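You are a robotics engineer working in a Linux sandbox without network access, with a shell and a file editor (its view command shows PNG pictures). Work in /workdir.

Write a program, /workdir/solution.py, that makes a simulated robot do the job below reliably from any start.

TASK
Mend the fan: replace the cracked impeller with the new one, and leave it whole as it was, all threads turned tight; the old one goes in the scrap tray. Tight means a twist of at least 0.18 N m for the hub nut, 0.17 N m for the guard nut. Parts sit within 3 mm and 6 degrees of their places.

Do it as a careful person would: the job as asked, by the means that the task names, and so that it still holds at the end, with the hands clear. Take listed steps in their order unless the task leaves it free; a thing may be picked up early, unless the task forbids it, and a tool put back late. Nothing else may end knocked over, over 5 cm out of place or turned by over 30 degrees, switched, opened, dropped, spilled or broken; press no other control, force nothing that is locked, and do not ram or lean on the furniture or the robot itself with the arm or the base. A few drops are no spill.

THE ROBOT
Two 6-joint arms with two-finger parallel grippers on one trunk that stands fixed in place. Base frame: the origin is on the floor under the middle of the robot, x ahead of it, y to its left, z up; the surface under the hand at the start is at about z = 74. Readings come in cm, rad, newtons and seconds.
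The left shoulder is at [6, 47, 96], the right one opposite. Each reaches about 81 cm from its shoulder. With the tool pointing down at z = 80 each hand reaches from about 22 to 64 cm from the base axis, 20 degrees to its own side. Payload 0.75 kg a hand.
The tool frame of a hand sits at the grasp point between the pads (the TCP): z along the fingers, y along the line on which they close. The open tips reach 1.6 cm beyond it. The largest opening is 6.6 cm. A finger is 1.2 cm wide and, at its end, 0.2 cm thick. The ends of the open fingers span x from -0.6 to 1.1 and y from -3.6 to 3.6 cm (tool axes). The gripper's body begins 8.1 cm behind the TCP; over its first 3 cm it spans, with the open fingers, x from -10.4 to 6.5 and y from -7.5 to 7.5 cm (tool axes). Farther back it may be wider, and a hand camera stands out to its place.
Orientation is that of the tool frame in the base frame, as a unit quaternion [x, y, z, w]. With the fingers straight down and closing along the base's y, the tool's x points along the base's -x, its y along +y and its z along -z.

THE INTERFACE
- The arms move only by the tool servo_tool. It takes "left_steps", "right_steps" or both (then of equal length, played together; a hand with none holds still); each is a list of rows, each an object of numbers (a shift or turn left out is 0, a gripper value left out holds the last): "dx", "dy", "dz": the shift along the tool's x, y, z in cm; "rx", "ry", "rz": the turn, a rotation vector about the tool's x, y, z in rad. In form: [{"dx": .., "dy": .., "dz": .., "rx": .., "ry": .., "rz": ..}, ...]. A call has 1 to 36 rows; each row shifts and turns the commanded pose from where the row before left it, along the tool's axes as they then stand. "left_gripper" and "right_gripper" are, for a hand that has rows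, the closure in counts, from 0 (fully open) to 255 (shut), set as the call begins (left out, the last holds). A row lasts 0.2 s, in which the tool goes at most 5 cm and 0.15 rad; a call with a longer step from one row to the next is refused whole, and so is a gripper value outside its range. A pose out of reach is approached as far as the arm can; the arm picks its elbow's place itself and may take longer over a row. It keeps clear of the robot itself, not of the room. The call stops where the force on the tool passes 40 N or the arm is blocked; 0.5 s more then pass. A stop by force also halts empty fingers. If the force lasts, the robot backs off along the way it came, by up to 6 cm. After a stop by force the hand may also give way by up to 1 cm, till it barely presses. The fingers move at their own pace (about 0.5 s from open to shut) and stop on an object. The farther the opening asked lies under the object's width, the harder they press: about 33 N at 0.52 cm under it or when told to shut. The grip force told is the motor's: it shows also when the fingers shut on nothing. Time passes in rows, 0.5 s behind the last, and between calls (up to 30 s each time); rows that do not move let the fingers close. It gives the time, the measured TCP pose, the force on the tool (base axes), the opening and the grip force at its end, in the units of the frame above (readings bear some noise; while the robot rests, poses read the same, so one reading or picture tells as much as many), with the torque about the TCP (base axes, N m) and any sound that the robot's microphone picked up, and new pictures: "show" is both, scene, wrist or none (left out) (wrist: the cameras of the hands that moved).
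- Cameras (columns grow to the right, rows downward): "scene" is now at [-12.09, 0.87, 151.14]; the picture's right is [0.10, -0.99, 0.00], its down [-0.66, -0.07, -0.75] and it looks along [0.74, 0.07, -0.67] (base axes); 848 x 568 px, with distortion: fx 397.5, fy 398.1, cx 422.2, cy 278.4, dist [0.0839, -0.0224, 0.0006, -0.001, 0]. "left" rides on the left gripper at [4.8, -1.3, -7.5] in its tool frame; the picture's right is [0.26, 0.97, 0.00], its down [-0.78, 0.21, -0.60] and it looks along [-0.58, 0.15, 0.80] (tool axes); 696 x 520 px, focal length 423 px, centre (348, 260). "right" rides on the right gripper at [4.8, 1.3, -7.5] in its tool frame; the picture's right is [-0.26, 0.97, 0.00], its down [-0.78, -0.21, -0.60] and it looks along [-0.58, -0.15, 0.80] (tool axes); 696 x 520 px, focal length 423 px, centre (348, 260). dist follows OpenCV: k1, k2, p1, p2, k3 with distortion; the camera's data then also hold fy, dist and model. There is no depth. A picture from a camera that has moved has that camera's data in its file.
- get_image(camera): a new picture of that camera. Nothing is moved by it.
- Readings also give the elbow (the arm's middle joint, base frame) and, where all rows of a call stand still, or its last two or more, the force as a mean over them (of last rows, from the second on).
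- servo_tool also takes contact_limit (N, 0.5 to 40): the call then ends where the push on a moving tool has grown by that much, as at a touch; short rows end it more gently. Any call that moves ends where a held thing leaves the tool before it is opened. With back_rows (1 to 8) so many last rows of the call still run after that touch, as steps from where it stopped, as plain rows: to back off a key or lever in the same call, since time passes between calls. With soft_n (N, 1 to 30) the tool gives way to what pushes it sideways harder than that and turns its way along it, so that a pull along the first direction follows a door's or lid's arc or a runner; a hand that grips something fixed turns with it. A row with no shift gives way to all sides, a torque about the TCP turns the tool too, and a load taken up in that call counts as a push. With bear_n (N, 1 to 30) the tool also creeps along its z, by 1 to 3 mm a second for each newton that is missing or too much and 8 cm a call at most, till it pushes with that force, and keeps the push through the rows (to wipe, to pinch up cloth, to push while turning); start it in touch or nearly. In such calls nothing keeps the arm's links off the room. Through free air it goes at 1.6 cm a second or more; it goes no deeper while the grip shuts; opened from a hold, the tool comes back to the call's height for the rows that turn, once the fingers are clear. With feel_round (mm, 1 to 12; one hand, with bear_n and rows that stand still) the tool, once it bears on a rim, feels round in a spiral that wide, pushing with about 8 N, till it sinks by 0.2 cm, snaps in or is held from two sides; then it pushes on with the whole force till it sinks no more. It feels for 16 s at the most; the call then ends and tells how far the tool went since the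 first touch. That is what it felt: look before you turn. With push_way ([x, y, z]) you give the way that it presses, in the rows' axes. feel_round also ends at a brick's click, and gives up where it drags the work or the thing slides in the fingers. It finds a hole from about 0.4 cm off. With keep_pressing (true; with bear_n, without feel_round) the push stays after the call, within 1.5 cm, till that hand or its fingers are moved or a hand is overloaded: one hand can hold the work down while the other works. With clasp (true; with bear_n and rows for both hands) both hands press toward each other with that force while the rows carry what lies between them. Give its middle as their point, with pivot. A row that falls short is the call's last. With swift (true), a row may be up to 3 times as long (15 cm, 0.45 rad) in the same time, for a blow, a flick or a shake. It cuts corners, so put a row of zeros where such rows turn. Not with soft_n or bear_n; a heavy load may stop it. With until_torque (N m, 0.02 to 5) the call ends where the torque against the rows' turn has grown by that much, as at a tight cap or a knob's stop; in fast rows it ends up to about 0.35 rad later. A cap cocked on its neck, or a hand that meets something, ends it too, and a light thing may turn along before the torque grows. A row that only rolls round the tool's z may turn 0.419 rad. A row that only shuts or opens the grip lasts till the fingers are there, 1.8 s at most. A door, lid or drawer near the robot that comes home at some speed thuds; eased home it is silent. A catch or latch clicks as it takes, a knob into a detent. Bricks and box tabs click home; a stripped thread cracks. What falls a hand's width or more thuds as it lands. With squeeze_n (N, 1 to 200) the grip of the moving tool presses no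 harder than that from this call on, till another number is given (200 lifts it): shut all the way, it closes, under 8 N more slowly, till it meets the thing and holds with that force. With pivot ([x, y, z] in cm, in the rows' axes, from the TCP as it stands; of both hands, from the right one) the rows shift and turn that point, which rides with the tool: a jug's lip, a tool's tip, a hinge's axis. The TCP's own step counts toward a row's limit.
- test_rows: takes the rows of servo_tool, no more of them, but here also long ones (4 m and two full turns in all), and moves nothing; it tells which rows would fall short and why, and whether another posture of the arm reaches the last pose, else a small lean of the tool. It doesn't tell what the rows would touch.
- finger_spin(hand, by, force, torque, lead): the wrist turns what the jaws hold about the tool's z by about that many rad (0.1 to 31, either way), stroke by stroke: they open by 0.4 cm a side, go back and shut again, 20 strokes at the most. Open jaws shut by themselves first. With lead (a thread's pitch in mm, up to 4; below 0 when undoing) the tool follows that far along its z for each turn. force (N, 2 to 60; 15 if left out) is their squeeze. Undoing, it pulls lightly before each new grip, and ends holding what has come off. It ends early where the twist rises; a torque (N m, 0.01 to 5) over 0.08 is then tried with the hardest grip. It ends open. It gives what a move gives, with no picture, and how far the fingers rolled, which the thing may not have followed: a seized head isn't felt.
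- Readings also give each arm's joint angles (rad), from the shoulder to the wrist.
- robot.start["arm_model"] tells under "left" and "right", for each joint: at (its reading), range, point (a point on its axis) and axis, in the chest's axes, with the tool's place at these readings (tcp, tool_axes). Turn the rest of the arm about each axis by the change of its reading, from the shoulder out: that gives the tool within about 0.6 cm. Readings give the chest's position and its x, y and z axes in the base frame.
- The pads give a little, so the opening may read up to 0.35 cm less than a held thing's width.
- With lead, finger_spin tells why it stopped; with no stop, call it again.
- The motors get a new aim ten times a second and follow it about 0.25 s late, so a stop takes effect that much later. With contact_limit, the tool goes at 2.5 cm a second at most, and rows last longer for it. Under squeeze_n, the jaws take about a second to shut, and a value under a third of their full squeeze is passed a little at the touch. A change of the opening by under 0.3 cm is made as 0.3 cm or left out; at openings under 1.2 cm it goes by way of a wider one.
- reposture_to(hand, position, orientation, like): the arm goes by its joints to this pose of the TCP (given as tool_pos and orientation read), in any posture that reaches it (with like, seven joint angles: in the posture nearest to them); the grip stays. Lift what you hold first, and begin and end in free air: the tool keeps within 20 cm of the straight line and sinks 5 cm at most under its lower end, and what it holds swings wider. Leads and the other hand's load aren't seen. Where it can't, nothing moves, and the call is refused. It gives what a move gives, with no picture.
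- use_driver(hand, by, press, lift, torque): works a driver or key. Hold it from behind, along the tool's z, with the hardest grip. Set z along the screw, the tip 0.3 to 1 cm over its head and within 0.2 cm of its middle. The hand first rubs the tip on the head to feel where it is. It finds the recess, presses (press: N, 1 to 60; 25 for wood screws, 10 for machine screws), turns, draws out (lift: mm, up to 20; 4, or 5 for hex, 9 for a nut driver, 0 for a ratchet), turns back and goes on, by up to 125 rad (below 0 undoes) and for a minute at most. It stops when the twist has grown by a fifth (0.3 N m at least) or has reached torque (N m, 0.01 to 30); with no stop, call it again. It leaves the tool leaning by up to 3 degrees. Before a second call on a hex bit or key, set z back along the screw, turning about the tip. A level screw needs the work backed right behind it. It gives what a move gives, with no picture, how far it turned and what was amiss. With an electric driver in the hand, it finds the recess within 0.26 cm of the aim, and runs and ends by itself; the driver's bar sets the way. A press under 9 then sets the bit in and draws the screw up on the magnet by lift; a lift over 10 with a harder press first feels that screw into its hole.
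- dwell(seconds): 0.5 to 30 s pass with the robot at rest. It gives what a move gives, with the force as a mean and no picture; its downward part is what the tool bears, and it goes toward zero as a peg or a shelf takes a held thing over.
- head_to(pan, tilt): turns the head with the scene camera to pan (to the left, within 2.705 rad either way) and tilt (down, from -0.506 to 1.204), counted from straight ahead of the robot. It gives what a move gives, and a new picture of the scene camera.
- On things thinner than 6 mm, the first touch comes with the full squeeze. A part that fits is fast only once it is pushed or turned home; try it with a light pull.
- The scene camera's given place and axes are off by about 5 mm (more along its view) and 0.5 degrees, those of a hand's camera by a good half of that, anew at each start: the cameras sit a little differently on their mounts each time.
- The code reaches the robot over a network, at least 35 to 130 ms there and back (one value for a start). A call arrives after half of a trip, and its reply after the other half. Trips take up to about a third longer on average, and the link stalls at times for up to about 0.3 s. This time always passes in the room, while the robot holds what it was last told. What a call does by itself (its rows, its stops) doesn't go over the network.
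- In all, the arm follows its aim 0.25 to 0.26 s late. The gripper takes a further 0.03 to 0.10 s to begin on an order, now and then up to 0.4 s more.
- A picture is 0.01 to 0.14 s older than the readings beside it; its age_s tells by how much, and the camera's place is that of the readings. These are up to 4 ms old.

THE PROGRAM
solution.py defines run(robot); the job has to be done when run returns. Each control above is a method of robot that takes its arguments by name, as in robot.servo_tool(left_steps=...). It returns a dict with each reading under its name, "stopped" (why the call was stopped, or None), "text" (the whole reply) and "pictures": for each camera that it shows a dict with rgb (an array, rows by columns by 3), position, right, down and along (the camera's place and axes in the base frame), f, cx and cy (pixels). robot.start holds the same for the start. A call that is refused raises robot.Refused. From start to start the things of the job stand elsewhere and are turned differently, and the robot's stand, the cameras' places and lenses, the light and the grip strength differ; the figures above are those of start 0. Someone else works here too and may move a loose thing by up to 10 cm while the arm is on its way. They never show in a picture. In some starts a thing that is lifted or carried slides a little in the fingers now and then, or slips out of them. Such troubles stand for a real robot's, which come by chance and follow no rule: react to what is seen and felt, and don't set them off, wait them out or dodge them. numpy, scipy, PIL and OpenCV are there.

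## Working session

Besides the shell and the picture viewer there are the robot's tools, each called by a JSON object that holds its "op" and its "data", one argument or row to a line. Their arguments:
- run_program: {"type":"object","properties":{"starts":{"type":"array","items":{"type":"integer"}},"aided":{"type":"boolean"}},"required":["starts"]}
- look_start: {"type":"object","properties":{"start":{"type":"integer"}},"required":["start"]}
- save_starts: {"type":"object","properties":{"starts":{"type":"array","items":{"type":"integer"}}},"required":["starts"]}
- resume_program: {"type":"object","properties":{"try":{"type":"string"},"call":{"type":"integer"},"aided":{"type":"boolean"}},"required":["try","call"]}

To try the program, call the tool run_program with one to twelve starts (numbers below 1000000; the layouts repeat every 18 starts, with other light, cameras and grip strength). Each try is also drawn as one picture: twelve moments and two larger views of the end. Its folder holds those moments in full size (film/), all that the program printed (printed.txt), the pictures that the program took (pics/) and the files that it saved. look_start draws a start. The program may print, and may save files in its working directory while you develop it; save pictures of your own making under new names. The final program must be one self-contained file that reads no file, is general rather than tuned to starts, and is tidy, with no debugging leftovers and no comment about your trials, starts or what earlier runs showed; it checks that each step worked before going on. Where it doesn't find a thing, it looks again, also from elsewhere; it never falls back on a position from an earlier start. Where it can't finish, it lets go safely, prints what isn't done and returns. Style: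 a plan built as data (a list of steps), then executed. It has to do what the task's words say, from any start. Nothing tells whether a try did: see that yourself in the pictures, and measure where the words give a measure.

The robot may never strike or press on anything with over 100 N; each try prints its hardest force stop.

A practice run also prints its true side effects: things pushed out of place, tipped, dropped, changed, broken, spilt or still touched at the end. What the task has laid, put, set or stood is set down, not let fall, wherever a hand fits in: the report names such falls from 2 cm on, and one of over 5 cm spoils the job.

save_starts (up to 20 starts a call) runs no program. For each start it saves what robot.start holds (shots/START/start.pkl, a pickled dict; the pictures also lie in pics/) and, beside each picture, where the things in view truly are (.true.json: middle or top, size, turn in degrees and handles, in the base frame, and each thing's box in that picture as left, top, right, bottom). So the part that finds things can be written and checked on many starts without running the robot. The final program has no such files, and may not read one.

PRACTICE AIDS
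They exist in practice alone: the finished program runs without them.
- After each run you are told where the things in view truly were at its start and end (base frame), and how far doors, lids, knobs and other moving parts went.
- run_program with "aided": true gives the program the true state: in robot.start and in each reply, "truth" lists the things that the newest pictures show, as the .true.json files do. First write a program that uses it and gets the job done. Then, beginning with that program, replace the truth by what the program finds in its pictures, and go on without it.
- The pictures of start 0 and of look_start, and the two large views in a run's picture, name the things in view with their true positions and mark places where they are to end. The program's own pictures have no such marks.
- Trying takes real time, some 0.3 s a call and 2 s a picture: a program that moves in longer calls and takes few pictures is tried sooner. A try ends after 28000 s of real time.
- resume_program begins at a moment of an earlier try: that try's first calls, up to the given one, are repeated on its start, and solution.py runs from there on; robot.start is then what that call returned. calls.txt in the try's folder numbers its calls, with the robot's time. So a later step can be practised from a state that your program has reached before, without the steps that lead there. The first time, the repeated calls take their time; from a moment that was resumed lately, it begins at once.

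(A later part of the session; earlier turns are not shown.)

```bash
cd /workdir && cat src/p4_hand.py
```

```text
# ---------------------------------------------------------------- an arm with its hand

JOINTS = [0, 1, 3, 4, 5, 6]                                  # the third reading is a dummy
STICTION = np.array([6, -13, 10, 8, 8, 9]) * 1e-3            # rad that a joint trails by; signs keep the wiggle small
WIDEST = 6.6
ROLL_LIMIT = 2.88


class Trouble(Exception):
    """A step didn't work."""


class OutOfReach(Trouble):
    pass


def camera_pose(picture):
    return pose(picture["position"], np.stack([picture[axis] for axis in ("right", "down", "along")], 1))


class Hand:
    def __init__(self, robot, side):
        self.robot, self.side = robot, side
        model = robot.start["arm_model"][side]
        chest = pose(robot.start["chest position"], np.array(robot.start["chest axes"]).T)
        self.zero = np.array(model["at"])[JOINTS]
        self.points = apply(chest, np.array(model["point"])[JOINTS])
        self.axes = np.array(model["axis"])[JOINTS] @ chest[:3, :3].T
        self.axes /= np.linalg.norm(self.axes, axis=1)[:, None]
        self.rest = chest @ pose(model["tcp"], np.array(model["tool_axes"]).T)
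        self.roll_sense = np.sign(self.axes[5] @ self.rest[:3, 2])
        self.shoulder = self.points[0, :2]
        self.read(robot.start)
        self.aim, self.lag = self.tool, np.zeros(6)
        self.load, self.held = None, None                    # the loose part in the fingers, and its pose in the tool's frame
        self.mount = inverse(self.tool) @ camera_pose(robot.start["pictures"][side])

    def read(self, reply):
        side = self.side
        self.joints = np.array(reply[side + "_joint angles"])[JOINTS]
        self.tool = pose(reply[side + "_tool_pos"], Rotation.from_quat(reply[side + "_orientation"]).as_matrix())
        self.force, self.torque = np.array(reply[side + "_wrist_force"]), np.array(reply[side + "_torque"])
        self.opening, self.wrist = reply[side + "_opening"], self.roll_sense * self.joints[5]
        self.latest = None                                   # the picture taken since

    def forward(self, joints):
        """The tool's pose at these joint angles, and how it changes with each of them."""
        T, axes, points = np.eye(4), [], []
        for axis, point, angle in zip(self.axes, self.points, joints - self.zero):
            axes.append(T[:3, :3] @ axis)
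            points.append(apply(T, point))
            T = T @ pose(point, axis * angle) @ pose(-point)
        T = T @ self.rest
        return T, np.r_[np.cross(axes, T[:3, 3] - points).T, np.transpose(axes)]

    def solve(self, T):
        """Joint angles for a pose of the tool."""
        joints = self.joints.copy()
        for _ in range(60):
            now, slope = self.forward(joints)
            step = np.linalg.lstsq(slope, difference(T, now), rcond=None)[0]
            joints += step * min(1, 0.4 / (np.abs(step).max() + 1e-12))
            if np.abs(step).max() < 1e-5:
                joints[5] = wrap(joints[5])
                return joints
        raise OutOfReach("a place is out of the %s arm's reach" % self.side)

    def outward(self, T):
        way = np.r_[T[:2, 3] - self.shoulder, 0]
        return way / length(way)

    def reaches(self, T, spare=1.0):
        try:
            self.solve(pose(spare * self.outward(T)) @ T)
        except OutOfReach:
            return False
        return True

    def within_reach(self, T, spare=1.0):
        """T, drawn towards the shoulder as far as it has to be."""
        for _ in range(30):
            if self.reaches(T, spare):
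                break
            T = pose(-self.outward(T)) @ T
        return T

    def roll_at(self, T):
        """The wrist's roll at a pose, counted about the tool's z."""
        return self.roll_sense * self.solve(self.within_reach(T, 0))[5]

    def rolled(self, T, roll):
        """The same place and lean as T, with the wrist at this roll."""
        return T @ spin(roll - self.roll_at(T))

    def over(self, T, tips, roll=None, lean=None):
        """The tool on the z axis of pose T with its tips at some height.

        It is turned like T, or has the wrist at a roll, or leans outward with the camera on top.
        """
        tool = T @ pose((0, 0, tips))
        if lean is not None:
            out = self.outward(T)
            tool = tool @ spin(np.arctan2(out[1], out[0]) + 0.35 - heading(T))
        tool = tool @ DOWNWARD @ pose(turn=(0, lean or 0, 0)) @ pose((0, 0, -FINGER_TIP))
        return tool if roll is None else self.rolled(tool, roll)

    def carrying(self, T, roll):
        """The tool's pose that puts its round load at T, turned so that the wrist is at this roll."""
        for _ in range(3):
            T = T @ spin(self.roll_at(T @ inverse(self.held)) - roll)
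        return T @ inverse(self.held)

    def lean_for(self, T, tips):
        """The least lean with which the tips get to this height over T."""
        for lean in np.arange(0, 0.66, 0.05):
            if self.reaches(self.over(T, tips, lean=lean), 1.5):
                return lean
        raise OutOfReach("a part lies out of the %s arm's reach" % self.side)

    def handiest(self, poses):
        return min(poses, key=lambda T: abs(self.roll_at(T)))

    def play(self, poses, width=None):
        """Runs the commanded pose through these poses, and sees to it that the arm isn't stopped and keeps its load."""
        for first in range(0, len(poses), 36):
            rows, aim = [], self.aim
            for T in poses[first:first + 36]:
                step, aim = inverse(aim) @ T, T
                rows.append(dict(zip(("dx", "dy", "dz", "rx", "ry", "rz"), map(float, np.r_[step[:3, 3], rotvec(step)]))))
            order = {self.side + "_steps": rows}
            if width is not None:
                order[self.side + "_gripper"] = int(round(255 * (1 - width / WIDEST)))
            reply = self.robot.servo_tool(**order)
            self.read(reply)
            self.aim = self.tool if reply["stopped"] else aim
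            if self.load and (self.opening < 0.5 or "left the tool" in (reply["stopped"] or "")):
                part, self.load = self.load, None
                part.pose, part.astray = self.tool @ self.held, True
                raise Trouble("the %s slipped out of the fingers" % part.name)
            if reply["stopped"]:
                raise Trouble("the %s arm was stopped: %s" % (self.side, reply["stopped"]))

    def way(self, T, step=3.5, first=None):
        """Poses on the straight way from the commanded pose to T, the wrist rolling within its range."""
        first = self.aim if first is None else first
        rolls = self.roll_at(first), self.roll_at(T)
        start = first @ spin(-rolls[0])
        change = difference(T @ spin(-rolls[1]), start)
        turn = length(change[3:]) + abs(rolls[1] - rolls[0])
        count = int(np.ceil(max(length(change[:3]) / step, turn / 0.14, 1)))
        return [nudged(start, change * t) @ spin(np.interp(t, (0, 1), rolls)) for t in np.arange(1, count + 1) / count]

    def move(self, T, width=None):
        self.play(self.way(nudged(T, self.lag)), width)

    def shift(self, by, step=3.5):
        self.play(self.way(pose(by) @ self.aim, step))

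    def travel(self, T, height, width=None):
        """Goes to T by way of a safe height."""
        here, goal = nudged(self.aim, -self.lag), self.within_reach(T)
        stations = [self.within_reach(lifted(P, height - P[2, 3])) for P in (here, goal) if P[2, 3] < height - 0.5]
        poses = []
        for station in stations + [goal]:
            poses += self.way(nudged(station, self.lag), first=poses[-1] if poses else None)
        self.play(poses, width)

    def grip(self, width):
        self.play([self.aim], width)

    def roll(self, to, rise=0.0, width=None):
        """Rolls the wrist; with a width, the fingers go there first."""
        angle = to - self.roll_at(self.aim)
        count = int(np.ceil(abs(angle) / 0.41 + 1e-6))
        self.play([self.aim @ pose((0, 0, -rise * t), (0, 0, angle * t)) for t in np.arange(width is None, count + 1) / count], width)

    def settle(self, T, within=0.1, tries=2):
        """Brings the read pose to T: a dying wiggle frees the joints from their friction, and what is left is corrected."""
        slope = self.forward(self.solve(T))[1]
        for _ in range(tries):
            goal = nudged(T, self.lag)
            self.play(self.way(goal) + [nudged(goal, slope @ STICTION * 1.5 * (1 - 0.08 * i) * (-1) ** i) for i in range(10)] + [goal])
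            miss = difference(T, self.tool)
            self.lag = self.lag + miss
            if length(miss[:3]) < within and length(miss[3:]) < 0.012:
                break

    def wiggle(self):
        slope = self.forward(self.joints)[1]
        self.play([nudged(self.aim, slope @ STICTION * 1.3 * (1 - 0.08 * i) * (-1) ** i) for i in range(10)] + [self.aim])

    def run_up(self, T):
        """A step back from T, from which each joint comes in the way that it goes on turning when the tool sinks."""
        slope = self.forward(self.solve(T))[1]
        sinking = np.linalg.solve(slope, np.r_[-UP, 0, 0, 0])
        return -2.6 * slope @ (np.where(np.abs(sinking) > 0.001, np.sign(sinking), 1) * np.abs(STICTION))

    def poise(self, T, within=0.08, tries=3):
        """Brings the read pose to T so that the tool can sink from there without swerving."""
        back = self.run_up(T)
        for _ in range(tries):
            goal = nudged(T, self.lag)
            self.play(self.way(nudged(goal, back)) + [nudged(goal, back * t) for t in (1, 0.75, 0.5, 0.25, 0)])
            miss = difference(T, self.tool)
            self.lag = self.lag + miss * (1 if length(miss[:3]) > 0.25 else 0.5)
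            if length(miss[:2]) < within and abs(miss[2]) < 0.25:
                break

    def tap(self, T):
        """Lifts off and comes down gently on T, and a little farther; gives where the tool got to from T."""
        back, goal = self.run_up(T), nudged(T, self.lag)
        self.play([lifted(self.aim, z) for z in (1, 2, 2)] + [nudged(lifted(goal, 0.4), back * t) for t in (1, 1, 0.7, 0.4, 0.15, 0)]
                  + [lifted(goal, z) for z in np.linspace(0.22, -0.25, 5)])
        miss = difference(T, self.tool)
        self.lag = self.lag + 0.3 * miss * [1, 1, 0, 0, 0, 1]
        return -miss[:3]

    def lower(self, depth, step, force, down=-UP):
        """Sinks step by step until the tool bears on something; tells whether it does."""
        free = self.force[2]
        for _ in range(int(round(depth / step))):
            self.shift(step * down)
            if self.force[2] - free > force:
                return True
            free = min(free, (free + self.force[2]) / 2 + 0.5)
        return False

    def pull(self, height, step, force, up=UP):
        """Rises step by step; if that takes force, it goes back and tells that the thing in the fingers is fast."""
        start = self.aim
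        for _ in range(int(round(height / step))):
            self.shift(step * up, 0.4)
            if self.force[2] < -force:
                self.play(self.way(start, 0.4))
                return True
        return False

    def picture(self):
        if self.latest is None:
            self.latest = self.robot.get_image(camera=self.side)["pictures"][self.side]
        return self.latest

    def look(self):
        view = View(self.picture(), self.tool @ self.mount)
        mask_fingers(view, self.tool, self.opening)
        return view

    def look_past_load(self):
        view = self.look()
        for hull in self.load.hulls if self.load else ():
            view.mask(view.project(apply(self.tool @ self.held, hull)))
        return view

    def calibrate(self):
        """Finds where the camera sits on the hand, from the fingers' outlines at two openings."""
        sights = []
        for width in (WIDEST, 2.4):
            self.grip(width)
            sights.append((View(self.picture(), np.eye(4)), mounted(inverse(self.mount), fingers(self.opening))))
        spread = (0.3, 0.3, 0.3, 0.006, 0.006, 0.006)
        starts = search(*sights[0], [pose((0, 0, z)) for z in (-0.5, -0.25, 0, 0.25, 0.5)], 45, keep=5)
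        fit = max((refine(sights, T, spread, prior=np.eye(4)) for T in starts), key=lambda fit: fit.support)
        if fit.support < 0.8:
            raise Trouble("the %s camera doesn't show the fingers clearly" % self.side)
        self.mount = self.mount @ inverse(fit.pose)
```

```bash
cd /workdir && cat src/p5_survey.py
```

```text
# ---------------------------------------------------------------- charts of the table

CELL = 0.25
ROBOT_FRONT = 18.0
GRID = np.stack(np.meshgrid(np.arange(10, 90, CELL), np.arange(-60, 80, CELL), indexing="ij"), -1)
Patch = namedtuple("Patch", "middle area points")


def undistorted(picture):
    lens = np.array([[picture["f"], 0, picture["cx"] - 0.5], [0, picture.get("fy", picture["f"]), picture["cy"] - 0.5], [0, 0, 1]])
    even = lens.copy()
    even[1, 1] = picture["f"]
    rgb = cv2.undistort(picture["rgb"], lens, np.array(picture.get("dist", np.zeros(5)), float), None, even)
    return View(dict(picture, rgb=rgb), camera_pose(picture))


def cells(points):
    index = np.round((np.asarray(points)[..., :2] - GRID[0, 0]) / CELL).astype(int)
    return tuple(np.moveaxis(np.clip(index, 0, np.array(GRID.shape[:2]) - 1), -1, 0))


def distance_from(point):
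    return np.linalg.norm(GRID - np.asarray(point)[:2], axis=2)


def patches(mask, least, most=np.inf):
    labels, count = ndimage.label(mask)
    areas = np.bincount(labels.ravel()) * CELL ** 2
    found = [GRID[labels == n] for n in range(1, count + 1) if least < areas[n] < most]
    return [Patch(points.mean(0), len(points) * CELL ** 2, points) for points in found]


class Chart:
    """A picture spread out on a level plane at some height over the table, and sorted by colour."""

    def __init__(self, view, height=0.0):
        points = np.dstack([GRID, np.full(GRID.shape[:2], TABLE + height)])
        tone = cv2.remap(view.tone, view.project(points).astype(np.float32), None, cv2.INTER_LINEAR, borderMode=cv2.BORDER_REPLICATE)
        r, g, b = np.moveaxis(2 * np.log(tone), -1, 0)
        self.seen = view.sees(points.reshape(-1, 3)).reshape(GRID.shape[:2])
        warm = self.seen & (r - b > 0.2) & (r - g < 0.4)
        red, blue, light = (x - (np.median(x[warm]) if warm.any() else 0) for x in (r - g, b - r, g))
        self.wood = self.seen & (np.abs(red) < 0.14) & (np.abs(blue) < 0.22) & (light > -0.8)
        self.blue = self.seen & (blue > 0.9)
        self.red = self.seen & (red > 0.5)
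        self.white = self.seen & (blue > 0.22) & (blue < 0.6) & (light > -0.15)


def spot_fan(view):
    """The closed fan: three blue nuts on a triangle, and the plate that tells which of them is the first."""
    nuts = [patch.middle for patch in patches(Chart(view, D.nut_seat + 1.6).blue, 2, 20)]
    fits = []
    for trio in combinations(nuts, 3):
        middle = np.mean(trio, 0)
        if all(abs(length(a - b) - D.post_r * 3 ** 0.5) < 1.5 for a, b in combinations(trio, 2)):
            turn = np.angle(sum(complex(*(nut - middle)) ** 3 for nut in trio)) / 3
            fits += [refine([(view, plate)], pose(np.r_[middle, TABLE]) @ spin(turn + k * THIRD), (1, 1, 0.01, 0.001, 0.001, 0.04), (4, 3, 2, 2))
                     for k in range(3)]
    return max(fits, key=lambda fit: fit.support).pose if fits else None


def spot_tray(view):
    """The red rectangle, also where much of it is hidden."""
    chart = Chart(view, D.tray_top - 0.5)
    evidence = chart.red.astype(np.float32) - chart.wood
    around = np.stack(np.meshgrid(*[np.arange(-16, 16.1, CELL)] * 2, indexing="ij"), -1)
    found = []
    for turn in np.radians(np.arange(0, 180, 4)):
        beyond = (np.abs(around @ spin(turn)[:2, :2]) - (D.tray_x, D.tray_y)).max(2)
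        score = cv2.filter2D(evidence, -1, np.float32(np.where(beyond < 0, 1, -1) * (beyond < 2)), borderType=cv2.BORDER_CONSTANT)
        best = np.unravel_index(score.argmax(), score.shape)
        found.append((score[best], turn, GRID[best], (chart.red & (distance_from(GRID[best]) < 13)).sum() * CELL ** 2))
    _, turn, middle, area = max(found, key=lambda f: f[0])
    return pose(np.r_[middle, TABLE]) @ spin(turn) if area > 25 else None


def spot_impeller(view):
    """A white patch as wide as an impeller, with wood between its blades."""
    for patch in patches(ndimage.binary_closing(Chart(view, 1.5).white, iterations=2), 50, 190):
        middle, radius = cv2.minEnclosingCircle(patch.points.astype(np.float32))
        if 6 < radius < 9 and patch.area > 0.35 * np.pi * radius ** 2:
            return pose(np.r_[middle, TABLE])


def covered(points):
    """The cells within the convex hull of some points."""
    mask = np.zeros(GRID.shape[:2], np.uint8)
    cv2.fillConvexPoly(mask, cv2.convexHull(np.int32(np.column_stack(cells(points)[::-1]))), 1)
    return mask > 0


def clearance(free):
    """How far each cell is from the nearest thing; below zero inside of things."""
    return CELL * (ndimage.distance_transform_edt(free) - ndimage.distance_transform_edt(~free))


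def free_table(view, fan):
    """The bare table as it would be without the fan; what the fan hides is taken to be like what lies next to it."""
    hidden = np.any([covered(view.on_plane(view.project(apply(fan, hull)), TABLE)) for hull in FAN_HULLS], 0)
    nearest = ndimage.distance_transform_edt(ndimage.binary_dilation(hidden, iterations=5), return_distances=False, return_indices=True)
    return ndimage.binary_closing(Chart(view).wood, iterations=2)[tuple(nearest)] | covered(apply(fan, PLATE_CORNERS))


def working_shift(free, fan, shoulders, slide=None):
    """The shift that brings all nuts within the left arm's reach and keeps the plate clear of things.

    With a slide, the fan gets room for that; without, its middle comes as near to the right arm as it can.
    """
    near = GRID[..., 0] < 27.5                                # the plate may overhang the table's near edge
    room = clearance(np.where(near, free[cells((27.5, 0))[0]] & (GRID[..., 0] > ROBOT_FRONT), free))
    rim = apply(fan, np.concatenate([np.linspace(a, b, 12) for a, b in zip(PLATE_CORNERS, np.roll(PLATE_CORNERS, 1, 0))]))[:, :2]
    shifts = np.stack(np.meshgrid(*[np.arange(-25, 25.1, 0.5)] * 2), -1).reshape(-1, 2)
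    stations = [shifts / 2, shifts] + ([] if slide is None else [shifts + slide[:2]])
    clear = np.min([room[cells(rim + station[:, None])].min(1) for station in stations], 0)
    left = np.max([np.linalg.norm((fan @ post(k))[:2, 3] + shifts - shoulders[0], axis=1) for k in range(3)], 0)
    right = np.linalg.norm(fan[:2, 3] + shifts - shoulders[1], axis=1) if slide is None else 0

    def excess(x):
        return np.maximum(x, 0)

    cost = (np.linalg.norm(shifts, axis=1) + 20 * excess(left - 55) + 10 * excess(1.5 - clear)
            + 10 * excess(ROBOT_FRONT + 14 - fan[0, 3] - shifts[:, 0]) + 2 * excess(right - 62) + 5 * excess(right - 67))
    return np.r_[shifts[cost.argmin()], 0]
```

```bash
cd /workdir && cat src/p6_bench.py
```

```text
# ---------------------------------------------------------------- the bench: finding, taking and setting down

FAN_DOUBT = (1, 1, 1, 0.06, 0.06, 0.1)
NEAR_DOUBT = (0.5, 0.5, 0.5, 0.02, 0.02, 0.04)
PART_DOUBT = (0.6, 0.6, 0.6, 0.05, 0.05, 0.1)
NUT_DOUBT = (0.4, 0.4, 0.3, 0.001, 0.001, 0.001)
RESTS = {"left": (28, 52, 102), "right": (30, -38, 102)}
LOOKOUTS = {"left": [(40, 45, 100), (38, 22, 100), (52, 35, 100)], "right": [(38, -22, 100), (35, -3, 100)]}
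TABLE_MIDDLE = np.array([45, 15, TABLE])
PAD_MIDDLE = pose((0.07, 0, 0))

# width: the opening that holds it; gape: the opening that goes round it; tips: their height over its foot in the grip
Kind = namedtuple("Kind", "shape hulls doubt width gape tips top radius")
GUARD_NUT = Kind(guard_nut, NUT_HULLS, NUT_DOUBT, 2.3, 3.2, 1.25, D.nut_top, 1.3)
HUB_NUT = Kind(hub_nut, HUB_NUT_HULLS, NUT_DOUBT, 2.8, 4.0, 1.1, D.hub_nut_top, 1.5)
IMPELLER = Kind(impeller, IMPELLER_HULLS, PART_DOUBT, 4.28, 5.6, 2.9, D.hub_top, 7.5)
GUARD = Kind(loose_guard, guard_hulls(), PART_DOUBT, 3.78, 5.2, 3.26, D.knob_top - D.rim_top, 10.8)


class Part:
    """A part of the fan. Its seat is given in the fan's frame; a nut's angles are counted from there, anticlockwise."""

    def __init__(self, name, kind, seat, fitted=True, angle=0.0):
        self.__dict__.update(kind._asdict())
        self.name, self.kind, self.seat, self.fitted = name, kind, seat, fitted
        self.pose, self.astray = None, False
        self.angle = self.snug = angle                       # where it is turned to, and where it begins to bear

    @property
    def slack(self):
        return self.angle - self.snug

    @property
    def place(self):
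        return self.seat @ pose((0, 0, PITCH * self.slack / TURN), (0, 0, self.angle))


def found(fit, what, least=0.5):
    if fit.support < least or fit.count < 8:
        raise Trouble("the %s doesn't show where it should be" % what)
    return fit.pose


class Bench:
    def __init__(self, robot):
        self.robot = robot
        self.left, self.right = Hand(robot, "left"), Hand(robot, "right")
        self.nuts = [Part("guard nut", GUARD_NUT, post(k, D.nut_seat), angle=-k * THIRD) for k in range(3)]
        self.guard = Part("guard", GUARD, GUARD_SEAT)
        self.hub_nut = Part("hub nut", HUB_NUT, pose((0, 0, D.hub_seat)))
        self.old = Part("cracked impeller", IMPELLER, pose((0, 0, D.hub_foot)))
        self.new = Part("new impeller", IMPELLER, self.old.seat, fitted=False)
        self.parts = self.nuts + [self.guard, self.hub_nut, self.old, self.new]
        self.fan = self.home = self.tray = self.free = self.bearing = None
        self.skew = np.zeros(3)                              # from the head's chart to the left arm's readings
        self.spots = {}
        camera = robot.start["pictures"]["scene"]
        now, wanted = np.array(camera["along"]), TABLE_MIDDLE - camera["position"]
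        self.gaze = np.array(robot.start["head pan, tilt"]) + [
            np.arctan2(wanted[1], wanted[0]) - np.arctan2(now[1], now[0]), np.arcsin(now[2]) - np.arcsin(wanted[2] / length(wanted))]

    # ---- looking about

    def travel(self, hand, T, width=None):
        floor = TABLE if self.fan is None else max(self.fan[2, 3], TABLE - 0.5)
        hand.travel(T, floor + (21.5 if hand.load is self.guard else 19.5), width)

    def rest(self, hand):
        T = hand.over(pose(RESTS[hand.side]), 0, 0.0)
        if hand.load:
            T = hand.carrying(pose(np.r_[RESTS[hand.side][:2], TABLE + 20]), hand.wrist)
        if length(difference(T, nudged(hand.aim, -hand.lag))) > 0.1:
            self.travel(hand, T)

    def views(self):
        """Pictures of the table: from the head with the arms aside, then from the hands."""
        for hand in (self.right, self.left):
            self.rest(hand)
        for pan in (0, 0.2, -0.2):
            yield undistorted(self.robot.head_to(pan=float(self.gaze[0] + pan), tilt=float(self.gaze[1]))["pictures"]["scene"])
        for hand in (self.left, self.right):
            for place in [] if hand.load else LOOKOUTS[hand.side]:
                for roll in (0.0, 2.6):
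                    self.travel(hand, hand.over(pose(place), 0, roll), WIDEST)
                    yield hand.look()
            self.rest(hand)

    def seek(self, spot, what):
        for view in self.views():
            T = spot(view)
            if T is not None:
                return view, T
        raise Trouble("the %s is nowhere to be seen" % what)

    # ---- the fan

    def fan_shape(self):
        if self.guard.fitted:
            return together(plate, guard, *(mounted(nut.place, guard_nut) if nut.fitted else mounted(post(k), eyelet)
                                            for k, nut in enumerate(self.nuts)))
        if self.hub_nut.fitted:
            return together(frame, mounted(self.hub_nut.place, hub_nut))
        return together(frame, mounted(self.old.seat, hub)) if self.old.fitted or self.new.fitted else frame

    def sight_fan(self, hand, reach=30, doubt=FAN_DOUBT, turns=(0,), lifts=(0,)):
        view = hand.look_past_load()
        self.fan = found(locate(view, self.fan_shape(), self.fan, doubt, reach, turns, lifts), "fan", 0.42)
        return view

    def spot_any_fan(self, view):
        if all(nut.fitted for nut in self.nuts):
            return spot_fan(view)
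        level = pose(np.r_[self.fan[:2, 3], TABLE]) @ spin(heading(self.fan))
        reach = int(12 * view.f / length(level[:3, 3] - view.camera[:3, 3]))
        fit = locate(view, self.fan_shape(), level, (1, 1, 0.3, 0.01, 0.01, 0.1), reach, np.arange(-0.5, 0.51, 0.1))
        return fit.pose if fit.support > 0.45 and fit.count > 100 else None

    def find_fan(self, hand):
        """Looks at the whole fan from above, and about the table if it isn't there."""
        for last in (False, True):
            self.travel(hand, hand.over(pose(self.fan[:3, 3]), 26, 0.0), GUARD_NUT.gape)
            try:
                return self.sight_fan(hand, 72, turns=(-0.08, 0, 0.08), lifts=(-1, 0, 1))
            except Trouble:
                if last:
                    raise
                self.fan = self.seek(self.spot_any_fan, "fan")[1]

    # ---- loose parts

    def sight(self, hand, part, reach=18, turns=(0,), lifts=(0,), doubt=None):
        """Looks at a part; a guard nut's ridges correct its angle."""
        view = hand.look()
        if part.fitted and part.kind is GUARD_NUT:
            self.fan = refine([(view, self.fan_shape())], self.fan, NEAR_DOUBT, (12, 8, 6, 4, 3, 2)).pose
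            part.pose = pose(part.pose[:3, 3], (self.fan @ part.place)[:3, :3])
        fit = locate(view, part.shape, part.pose, doubt or part.doubt, reach, turns, lifts)
        part.astray = fit.support < 0.5 and not part.fitted
        part.pose = found(fit, part.name)
        if part.kind is GUARD_NUT:
            slip = knurl(view, part.pose) or 0.0
            part.pose = part.pose @ spin(slip)
            part.angle += slip * part.fitted

    def grasp(self, hand, part, tips, roll=None, lean=None):
        T = part.pose @ spin(self.bearing) if part is self.guard else part.pose
        return hand.over(T, tips, roll, lean) @ PAD_MIDDLE

    def centre(self, hand, part, tips, within, roll=None, lean=None, there=False):
        """Brings the open fingers to the middle of a part, by sight."""
        for attempt in range(4):
            if attempt or not there:
                hand.settle(self.grasp(hand, part, tips, roll, lean), within)
            self.sight(hand, part)
            miss = difference(hand.tool, self.grasp(hand, part, tips, roll, lean))
            miss = max(length(miss[:2]), abs(miss[2]) / 1.5)
            if miss < within:
                return
        if miss > 0.4:
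            raise Trouble("the fingers don't get to the middle of the %s" % part.name)

    def check_grip(self, hand, part):
        if abs(hand.opening - part.width) > 0.3:
            raise Trouble("the fingers didn't close on the %s" % part.name)

    def sight_load(self, hand):
        """Finds anew how the load sits in the fingers."""
        part, view = hand.load, hand.look()
        guess = hand.tool @ hand.held
        fit = refine([(view, part.shape)], guess, part.doubt)
        if fit.support < 0.6:
            fit = locate(view, part.shape, guess, part.doubt, 30)
        T = found(fit, part.name + " in the fingers", 0.35)
        if part.kind is GUARD_NUT:
            T = T @ spin(knurl(view, T) or 0.0)
        hand.held = inverse(hand.tool) @ T

    def lift(self, hand, part, height, step, force):
        """Lifts the gripped part along its axis; tells whether it came."""
        hand.load, hand.held = part, inverse(hand.tool) @ part.pose
        fitted, part.fitted = part.fitted, False
        if hand.pull(height, step, force, part.pose[:3, 2]):
            hand.load, part.fitted = None, fitted
            return False
        self.sight_load(hand)
        return True

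    def pick(self, hand, part, roll=None, lean=None, height=3.0, step=1.0):
        """Takes a part that has just been seen from above."""
        self.centre(hand, part, part.top + 0.9, 0.2, roll, lean)
        self.centre(hand, part, part.tips, 0.12, roll, lean)
        hand.grip(0)
        self.check_grip(hand, part)
        if not self.lift(hand, part, height, step, 15):
            raise Trouble("the %s sticks" % part.name)

    def spot_part(self, view, part):
        if part.kind is IMPELLER:
            return spot_impeller(view)

    def fetch(self, hand, part, roll=None):
        """Takes a part from the table."""
        if hand.load is part:
            return
        if part.astray:
            part.pose = self.seek(lambda view: self.spot_part(view, part), part.name)[1]
        lean = hand.lean_for(part.pose, part.top + 2) if part.kind is IMPELLER else None
        self.travel(hand, self.grasp(hand, part, part.top + 5, roll, lean), part.gape)
        turns = {IMPELLER.shape: np.arange(0, TURN / 5, 0.1), GUARD.shape: (-0.1, 0, 0.1)}.get(part.shape, (0,))
        self.sight(hand, part, 75, turns, (-1, 0, 1), (1, 1, 1) + part.doubt[3:])
        self.pick(hand, part, roll, lean)

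    def parking_spot(self, part):
        """A clear place on the table within the left arm's easy reach; the guard's is kept free from the first."""
        if part is not self.guard and self.guard.fitted and self.guard not in self.spots:
            self.parking_spot(self.guard)
        fan = pose(-self.skew) @ self.fan
        free = self.free & ~covered(apply(fan, PLATE_CORNERS))
        for other, spot in self.spots.items():
            free &= (distance_from(spot) > other.radius) | (other is part)
        reach, apart = distance_from(self.left.shoulder - self.skew[:2]), distance_from(fan[:3, 3])
        wanted = part.radius + (3 if part.radius > 5 else 6)
        cost = (3 * np.maximum(wanted - clearance(free), 0) + 5 * np.maximum(23.5 - apart, 0) + 0.05 * apart
                + 0.2 * np.maximum(np.abs(reach - 43) - 9, 0) + 5 * np.maximum(np.abs(reach - 42) - 14.5, 0))
        self.spots[part] = GRID[np.unravel_index(cost.argmin(), cost.shape)]
        return pose(np.r_[self.spots[part] + self.skew[:2], self.fan[2, 3]])

    def set_down(self, hand, T, roll):
        """Stands the load at T and lets go once it bears."""
        part = hand.load
        hand.move(hand.carrying(lifted(T, 2.5), roll))
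        if not hand.lower(5.5, 0.3, 6):
            raise Trouble("the %s doesn't come to rest" % part.name)
        self.let_go(hand)

    def let_go(self, hand):
        part, hand.load = hand.load, None
        part.pose = hand.tool @ hand.held
        hand.grip(part.gape)
        hand.shift((0, 0, 3.5), 1)
        self.sight(hand, part, 30)

    def park(self, part):
        hand = self.left
        self.fetch(hand, part, None if part.radius > 5 else -2.8)
        roll = np.clip(hand.wrist, -2.8, 2.8)
        for _ in range(3):
            T = self.parking_spot(part)
            self.travel(hand, hand.carrying(lifted(T, 6), roll))
            chart = Chart(hand.look_past_load())
            under = chart.seen & (distance_from(T[:3, 3]) < part.radius + 2)
            if (under & ~chart.wood).sum() <= 0.25 * under.sum():
                break
            self.free &= distance_from(self.spots[part]) > 3
        self.set_down(hand, T, roll)
```

```bash
cd /workdir && sed -n 1,270p src/p7_job.py
```

```text
# ---------------------------------------------------------------- the job

DEGREE = np.pi / 180
THREAD = 6 * TURN - 3 * DEGREE       # from where a thread takes to where its nut bears
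# A guard nut's neck has eight corners. Near the seat they catch on the spoke beside it unless the guard lies away from that nut,
# and one tight nut clamps the guard. So each nut is started at an angle that leaves its last corner behind before it bears.
CORNERS, START_ANGLE, CATCH_RANGE, SHORT_OF_SEAT = TURN / 8, 17 * DEGREE, 140 * DEGREE, 13 * DEGREE
TIGHT = 0.33                         # N m as read at the wrist, whose friction is part of the reading
ROCKING_SLIDE = 4.5
HUB_NUT_LEAD = pose((-0.11, 0, 0))


class Job(Bench):
    def __init__(self, robot):
        super().__init__(robot)
        self.aside = 0.5                                     # where a nut first touches its stud, by turns to either side
        self.awkward = []                                    # guard nuts that have caught, the latest last

    # ---- getting ready

    def calibrate(self):
        for hand in (self.right, self.left):
            self.rest(hand)
            hand.calibrate()

    def take_stock(self):
        view, self.new.pose = self.seek(spot_impeller, "new impeller")
        self.tray = spot_tray(view)
        if self.tray is None:
            self.tray = self.seek(spot_tray, "scrap tray")[1]

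    def make_room(self, rocking=None):
        """Draws the fan to where the arms reach it, with room for it to slide when the guard is rocked away from a nut."""
        view, seen = self.seek(spot_fan, "fan")
        self.fan, self.free = seen, free_table(view, seen)
        self.find_fan(self.left)
        self.skew = (self.fan - seen)[:3, 3]
        if length(self.skew[:2]) > 4:
            raise Trouble("the fan has been moved")
        self.home = self.fan if self.home is None else self.home
        slide = None if rocking is None else -ROCKING_SLIDE * (seen @ post(rocking))[:3, 0]
        shift = working_shift(self.free, seen, (self.left.shoulder - self.skew[:2], self.right.shoulder), slide)
        self.draw_fan(self.fan[:3, 3] + shift, 0.9)

    # ---- work at the guard's knob

    def straddle_knob(self, bearings, tips=13.4):
        hand = self.left
        bearing = min(bearings, key=lambda a: abs(hand.roll_at(hand.over(self.fan @ spin(a), tips))))
        self.travel(hand, hand.over(self.fan @ spin(bearing), 15.8), GUARD.gape)
        self.sight_fan(hand, 45, turns=(-0.05, 0, 0.05))
        hand.settle(hand.over(self.fan @ spin(bearing), 15.0), 0.2)
        self.sight_fan(hand)
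        hand.settle(hand.over(self.fan @ spin(bearing), tips), 0.12, 3)

    def grip_knob(self, bearings):
        """Grips the knob; gives the commanded pose and the tool's place."""
        hand = self.left
        self.straddle_knob(bearings)
        hand.grip(0)
        self.check_grip(hand, self.guard)
        return hand.aim, hand.tool[:3, 3]

    def leave_knob(self, base, start):
        hand = self.left
        for _ in range(2):
            moved = (hand.tool[:3, 3] - start) * [1, 1, 0]
            hand.play(hand.way(pose(moved) @ base, 0.7))
        self.fan = pose(moved) @ self.fan
        hand.grip(GUARD.gape)
        hand.shift((0, 0, 3), 1.5)
        self.sight_fan(hand, 45, turns=(-0.1, -0.05, 0, 0.05, 0.1))

    def draw_fan(self, goal, within):
        hand = self.left
        for attempt in range(4):
            if length((goal - self.fan[:3, 3])[:2]) < within * (1 + attempt / 2):
                return
            base, start = self.grip_knob(np.arange(6) * TURN / 6)
            by = goal - self.fan[:3, 3]
            for _ in range(30):
                moved = hand.tool[:3, 3] - start
                rest = (by - moved) * [1, 1, 0]
                if length(rest) < 0.3 or length(((hand.aim - base)[:3, 3] - moved)[:2]) > 5:
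                    break
                hand.shift(rest * min(1, 1.8 / length(rest)) + UP * np.clip(0.03 * (hand.force[2] + 2), -0.3, 0.3), 0.6)
            self.leave_knob(base, start)
        raise Trouble("the fan doesn't slide")

    def rock_guard(self, k):
        """Walks the guard away from a nut that still clamps it."""
        hand = self.left
        base, start = self.grip_knob((k * THIRD, k * THIRD + np.pi))
        axes = (self.fan @ post(k))[:3, :3]
        for _ in range(3):
            away = axes[:, 0] @ (hand.tool[:3, 3] - start) - 2.5
            for side, up in ((0, 0), (1.2, 1.3), (0, 0), (-1.2, 1.3)):
                hand.play(hand.way(pose(axes @ (away, side, up)) @ base, 0.7))
                hand.grip(0)
        hand.play(hand.way(pose(axes @ (away, 0, 0)) @ base, 0.7))
        self.leave_knob(base, start)

    def push_guard(self, k):
        """Pushes the unclamped guard away from a nut, with one finger on its knob."""
        hand = self.left
        self.straddle_knob((k * THIRD + np.pi / 2, k * THIRD - np.pi / 2), 13.5)
        base, start, away = hand.aim, hand.tool[:3, 3], -(self.fan @ post(k))[:3, 0]
        for push in np.arange(0.3, 2.8, 0.3):
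            hand.play([pose(push * away) @ base])
            if (hand.tool[:3, 3] - start) @ away > 1.05:
                break
        hand.play([pose(push * share * away) @ base for share in (0.6, 0.3, 0.2)])
        hand.shift((0, 0, 4))

    # ---- turning nuts

    def grip_height(self, nut):
        """The tips stay over the guard's wires."""
        return max(nut.tips, 12.1 - nut.place[2, 3]) if nut.kind is GUARD_NUT else nut.tips

    def straddle(self, nut, roll):
        hand = self.left
        self.travel(hand, hand.over(self.fan @ nut.place, 4, roll), nut.gape)
        self.sight_fan(hand, 45, turns=(-0.05, 0, 0.05))
        nut.pose = self.fan @ nut.place
        self.centre(hand, nut, nut.top + 0.55, 0.2, roll)
        self.centre(hand, nut, self.grip_height(nut), 0.15, roll)

    def release(self, nut):
        self.left.grip(nut.gape)
        self.sight(self.left, nut)
        self.left.shift((0, 0, 3.5))

    def regrip(self, nut, roll):
        hand = self.left
        rise = (self.grasp(hand, nut, self.grip_height(nut)) - hand.tool)[2, 3]
        hand.roll(roll, np.clip(rise, -0.1, 0.1), nut.gape)
        self.centre(hand, nut, self.grip_height(nut), 0.22, roll, there=True)

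    def stroke(self, nut, by, shut=True):
        """Turns a nut anticlockwise by this much, following its thread; gives the twist against that."""
        hand, before = self.left, self.left.wrist
        hand.roll(hand.roll_at(hand.aim) - by, PITCH * by / TURN, 0 if shut else None)
        self.check_grip(hand, nut)
        by, twist = before - hand.wrist, -np.sign(by) * hand.torque[2]
        nut.angle += by
        nut.pose = nut.pose @ pose((0, 0, PITCH * by / TURN), (0, 0, by))
        return twist

    def creep(self, nut, goal, limit):
        """Turns a gripped nut to an angle in small steps, unless it stalls or the twist passes a limit; gives the greatest twist of late."""
        hand, sense = self.left, np.sign(goal - nut.angle)
        twists, stalled = [0.0], 0
        while sense * (goal - nut.angle) > DEGREE and twists[-1] < limit and stalled < 9:
            if sense * hand.wrist < 0.05 - ROLL_LIMIT:
                self.regrip(nut, sense * ROLL_LIMIT)
                hand.grip(0)
            before = nut.angle
            careful = twists[-1] > 0.15 or abs(nut.slack) < 15 * DEGREE
            twists.append(self.stroke(nut, sense * min(0.06 if careful else 0.16, sense * (goal - nut.angle)), False))
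            if max(twists[-2:]) > 0.22 and nut.kind is GUARD_NUT:     # the pads may slip: go by the ridges
                nut.angle = before + 0.6 * (nut.angle - before)
                self.sight(hand, nut)
            moves = sense * (nut.angle - before) > 0.02 and nut.kind is GUARD_NUT
            stalled = stalled + 1 if twists[-1] > 0.2 and not moves else 0
        return max(twists[-9:])

    def spin_to(self, nut, goal):
        """Turns a straddled nut, clear of its seat, to an angle by whole strokes; ends with it gripped."""
        hand, sense = self.left, np.sign(goal - nut.angle)
        while sense * (goal - nut.angle) > 10 * DEGREE:
            if ROLL_LIMIT + sense * hand.wrist < 0.3:
                self.regrip(nut, sense * ROLL_LIMIT)
            if self.stroke(nut, sense * min(sense * (goal - nut.angle), ROLL_LIMIT + sense * hand.roll_at(hand.aim))) > 0.3:
                raise Trouble("the %s turns hard" % nut.name)

    def slacken(self, k):
        hand, nut = self.left, self.nuts[k]
        for _ in range(5):
            self.straddle(nut, ROLL_LIMIT)
            if nut.slack < CATCH_RANGE:
                hand.grip(0)
                self.creep(nut, nut.snug + CATCH_RANGE, np.inf)
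            if nut.slack > CATCH_RANGE - 2 * DEGREE:
                self.spin_to(nut, nut.snug + 1.8 * TURN)
                return self.release(nut)
            self.release(nut)
            self.make_room(k)
            self.rock_guard(k)
        raise Trouble("a guard nut stays caught")

    def unscrew(self, nut):
        hand = self.left
        if not nut.fitted:
            return
        self.straddle(nut, ROLL_LIMIT)
        if nut.slack < 0.5:
            hand.grip(0)
            self.creep(nut, nut.snug + 0.5, np.inf)
        self.spin_to(nut, nut.snug + 6.3 * TURN)
        while nut.slack < 10 * TURN:
            if hand.opening > nut.width + 0.3:
                hand.grip(0)
            if self.lift(hand, nut, 2.4, 0.3, 6):
                return
            self.spin_to(nut, nut.angle + 1.9 * ROLL_LIMIT)
        raise Trouble("the %s doesn't come off" % nut.name)

    def take_off_nut(self, k):
        nut = self.hub_nut if k is None else self.nuts[k]
        self.unscrew(nut)
        self.park(nut)

    # ---- guard and impellers off

    def take_off_guard(self):
        hand, part = self.left, self.guard
        if part.fitted:
            self.bearing = min(np.pi + np.arange(3) * THIRD, key=lambda a: abs(hand.roll_at(hand.over(self.fan @ spin(a), 15))))
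            self.travel(hand, hand.over(self.fan @ spin(self.bearing), 17), part.gape)
            self.sight_fan(hand, 45, turns=(-0.05, 0, 0.05))
            part.pose = self.fan @ part.seat
            self.pick(hand, part, height=2.8, step=0.4)
        self.park(part)

    def sight_tray(self, view):
        T = spot_tray(view)
        if T is None:
            raise Trouble("the scrap tray doesn't show where it should be")
        return T

    def scrap_impeller(self):
        hand, part, fan = self.right, self.old, self.fan
        self.rest(self.left)
        if part.fitted:
            lean = hand.lean_for(fan, D.shaft_top + 3 + part.tips)
            self.tray = self.seek(spot_tray, "scrap tray")[1]
            self.travel(hand, hand.over(self.tray, 12, lean=lean), WIDEST)
            view = hand.look()
            self.tray = found(refine([(view, tray)], self.sight_tray(view), (1, 1, 1, 0.03, 0.03, 0.1), (16, 12, 8, 4, 3, 2)), "scrap tray")
            try:
                self.travel(hand, hand.over(fan, 16, lean=lean), part.gape)
                view = self.sight_fan(hand, 90, turns=(-0.1, -0.05, 0, 0.05, 0.1), lifts=(-1, 0, 1))
                blade_fits = [refine([(view, impeller)], self.fan @ part.seat @ spin(a), (0.2, 0.2, 0.2, 0.005, 0.005, 0.1))
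                              for a in np.arange(0, TURN / 5, 0.06)]
                part.pose = max(blade_fits, key=lambda fit: fit.support).pose
            finally:
                self.fan = fan
            self.pick(hand, part, lean=lean, height=7.2, step=0.8)
        self.fetch(hand, part)
        roll = hand.wrist
        self.travel(hand, hand.carrying(lifted(self.tray, 7), roll))
        self.sight_load(hand)
        seen = self.sight_tray(hand.look_past_load())
        if length((seen - self.tray)[:2, 3]) > 1.5:
            self.tray = pose(np.r_[seen[:2, 3], self.tray[2, 3]]) @ spin(heading(seen))
        hand.poise(hand.carrying(lifted(self.tray, 5), roll), 0.3)
        hand.lower(7.5, 0.3, 6)
        self.sight_load(hand)
        resting = inverse(self.tray) @ hand.tool @ hand.held
        if resting[2, 3] > D.tray_floor + 1.5 or resting[2, 2] < 0.98:
            raise Trouble("the cracked impeller doesn't get down into the tray")
        self.let_go(hand)
        self.rest(hand)

    # ---- putting parts on

    def feel_for(self, T, hole, doubt, bite):
        """Taps about the tool's pose T, where a miss has left the best chance, until the load sinks onto its stud."""
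        hand = self.left
```

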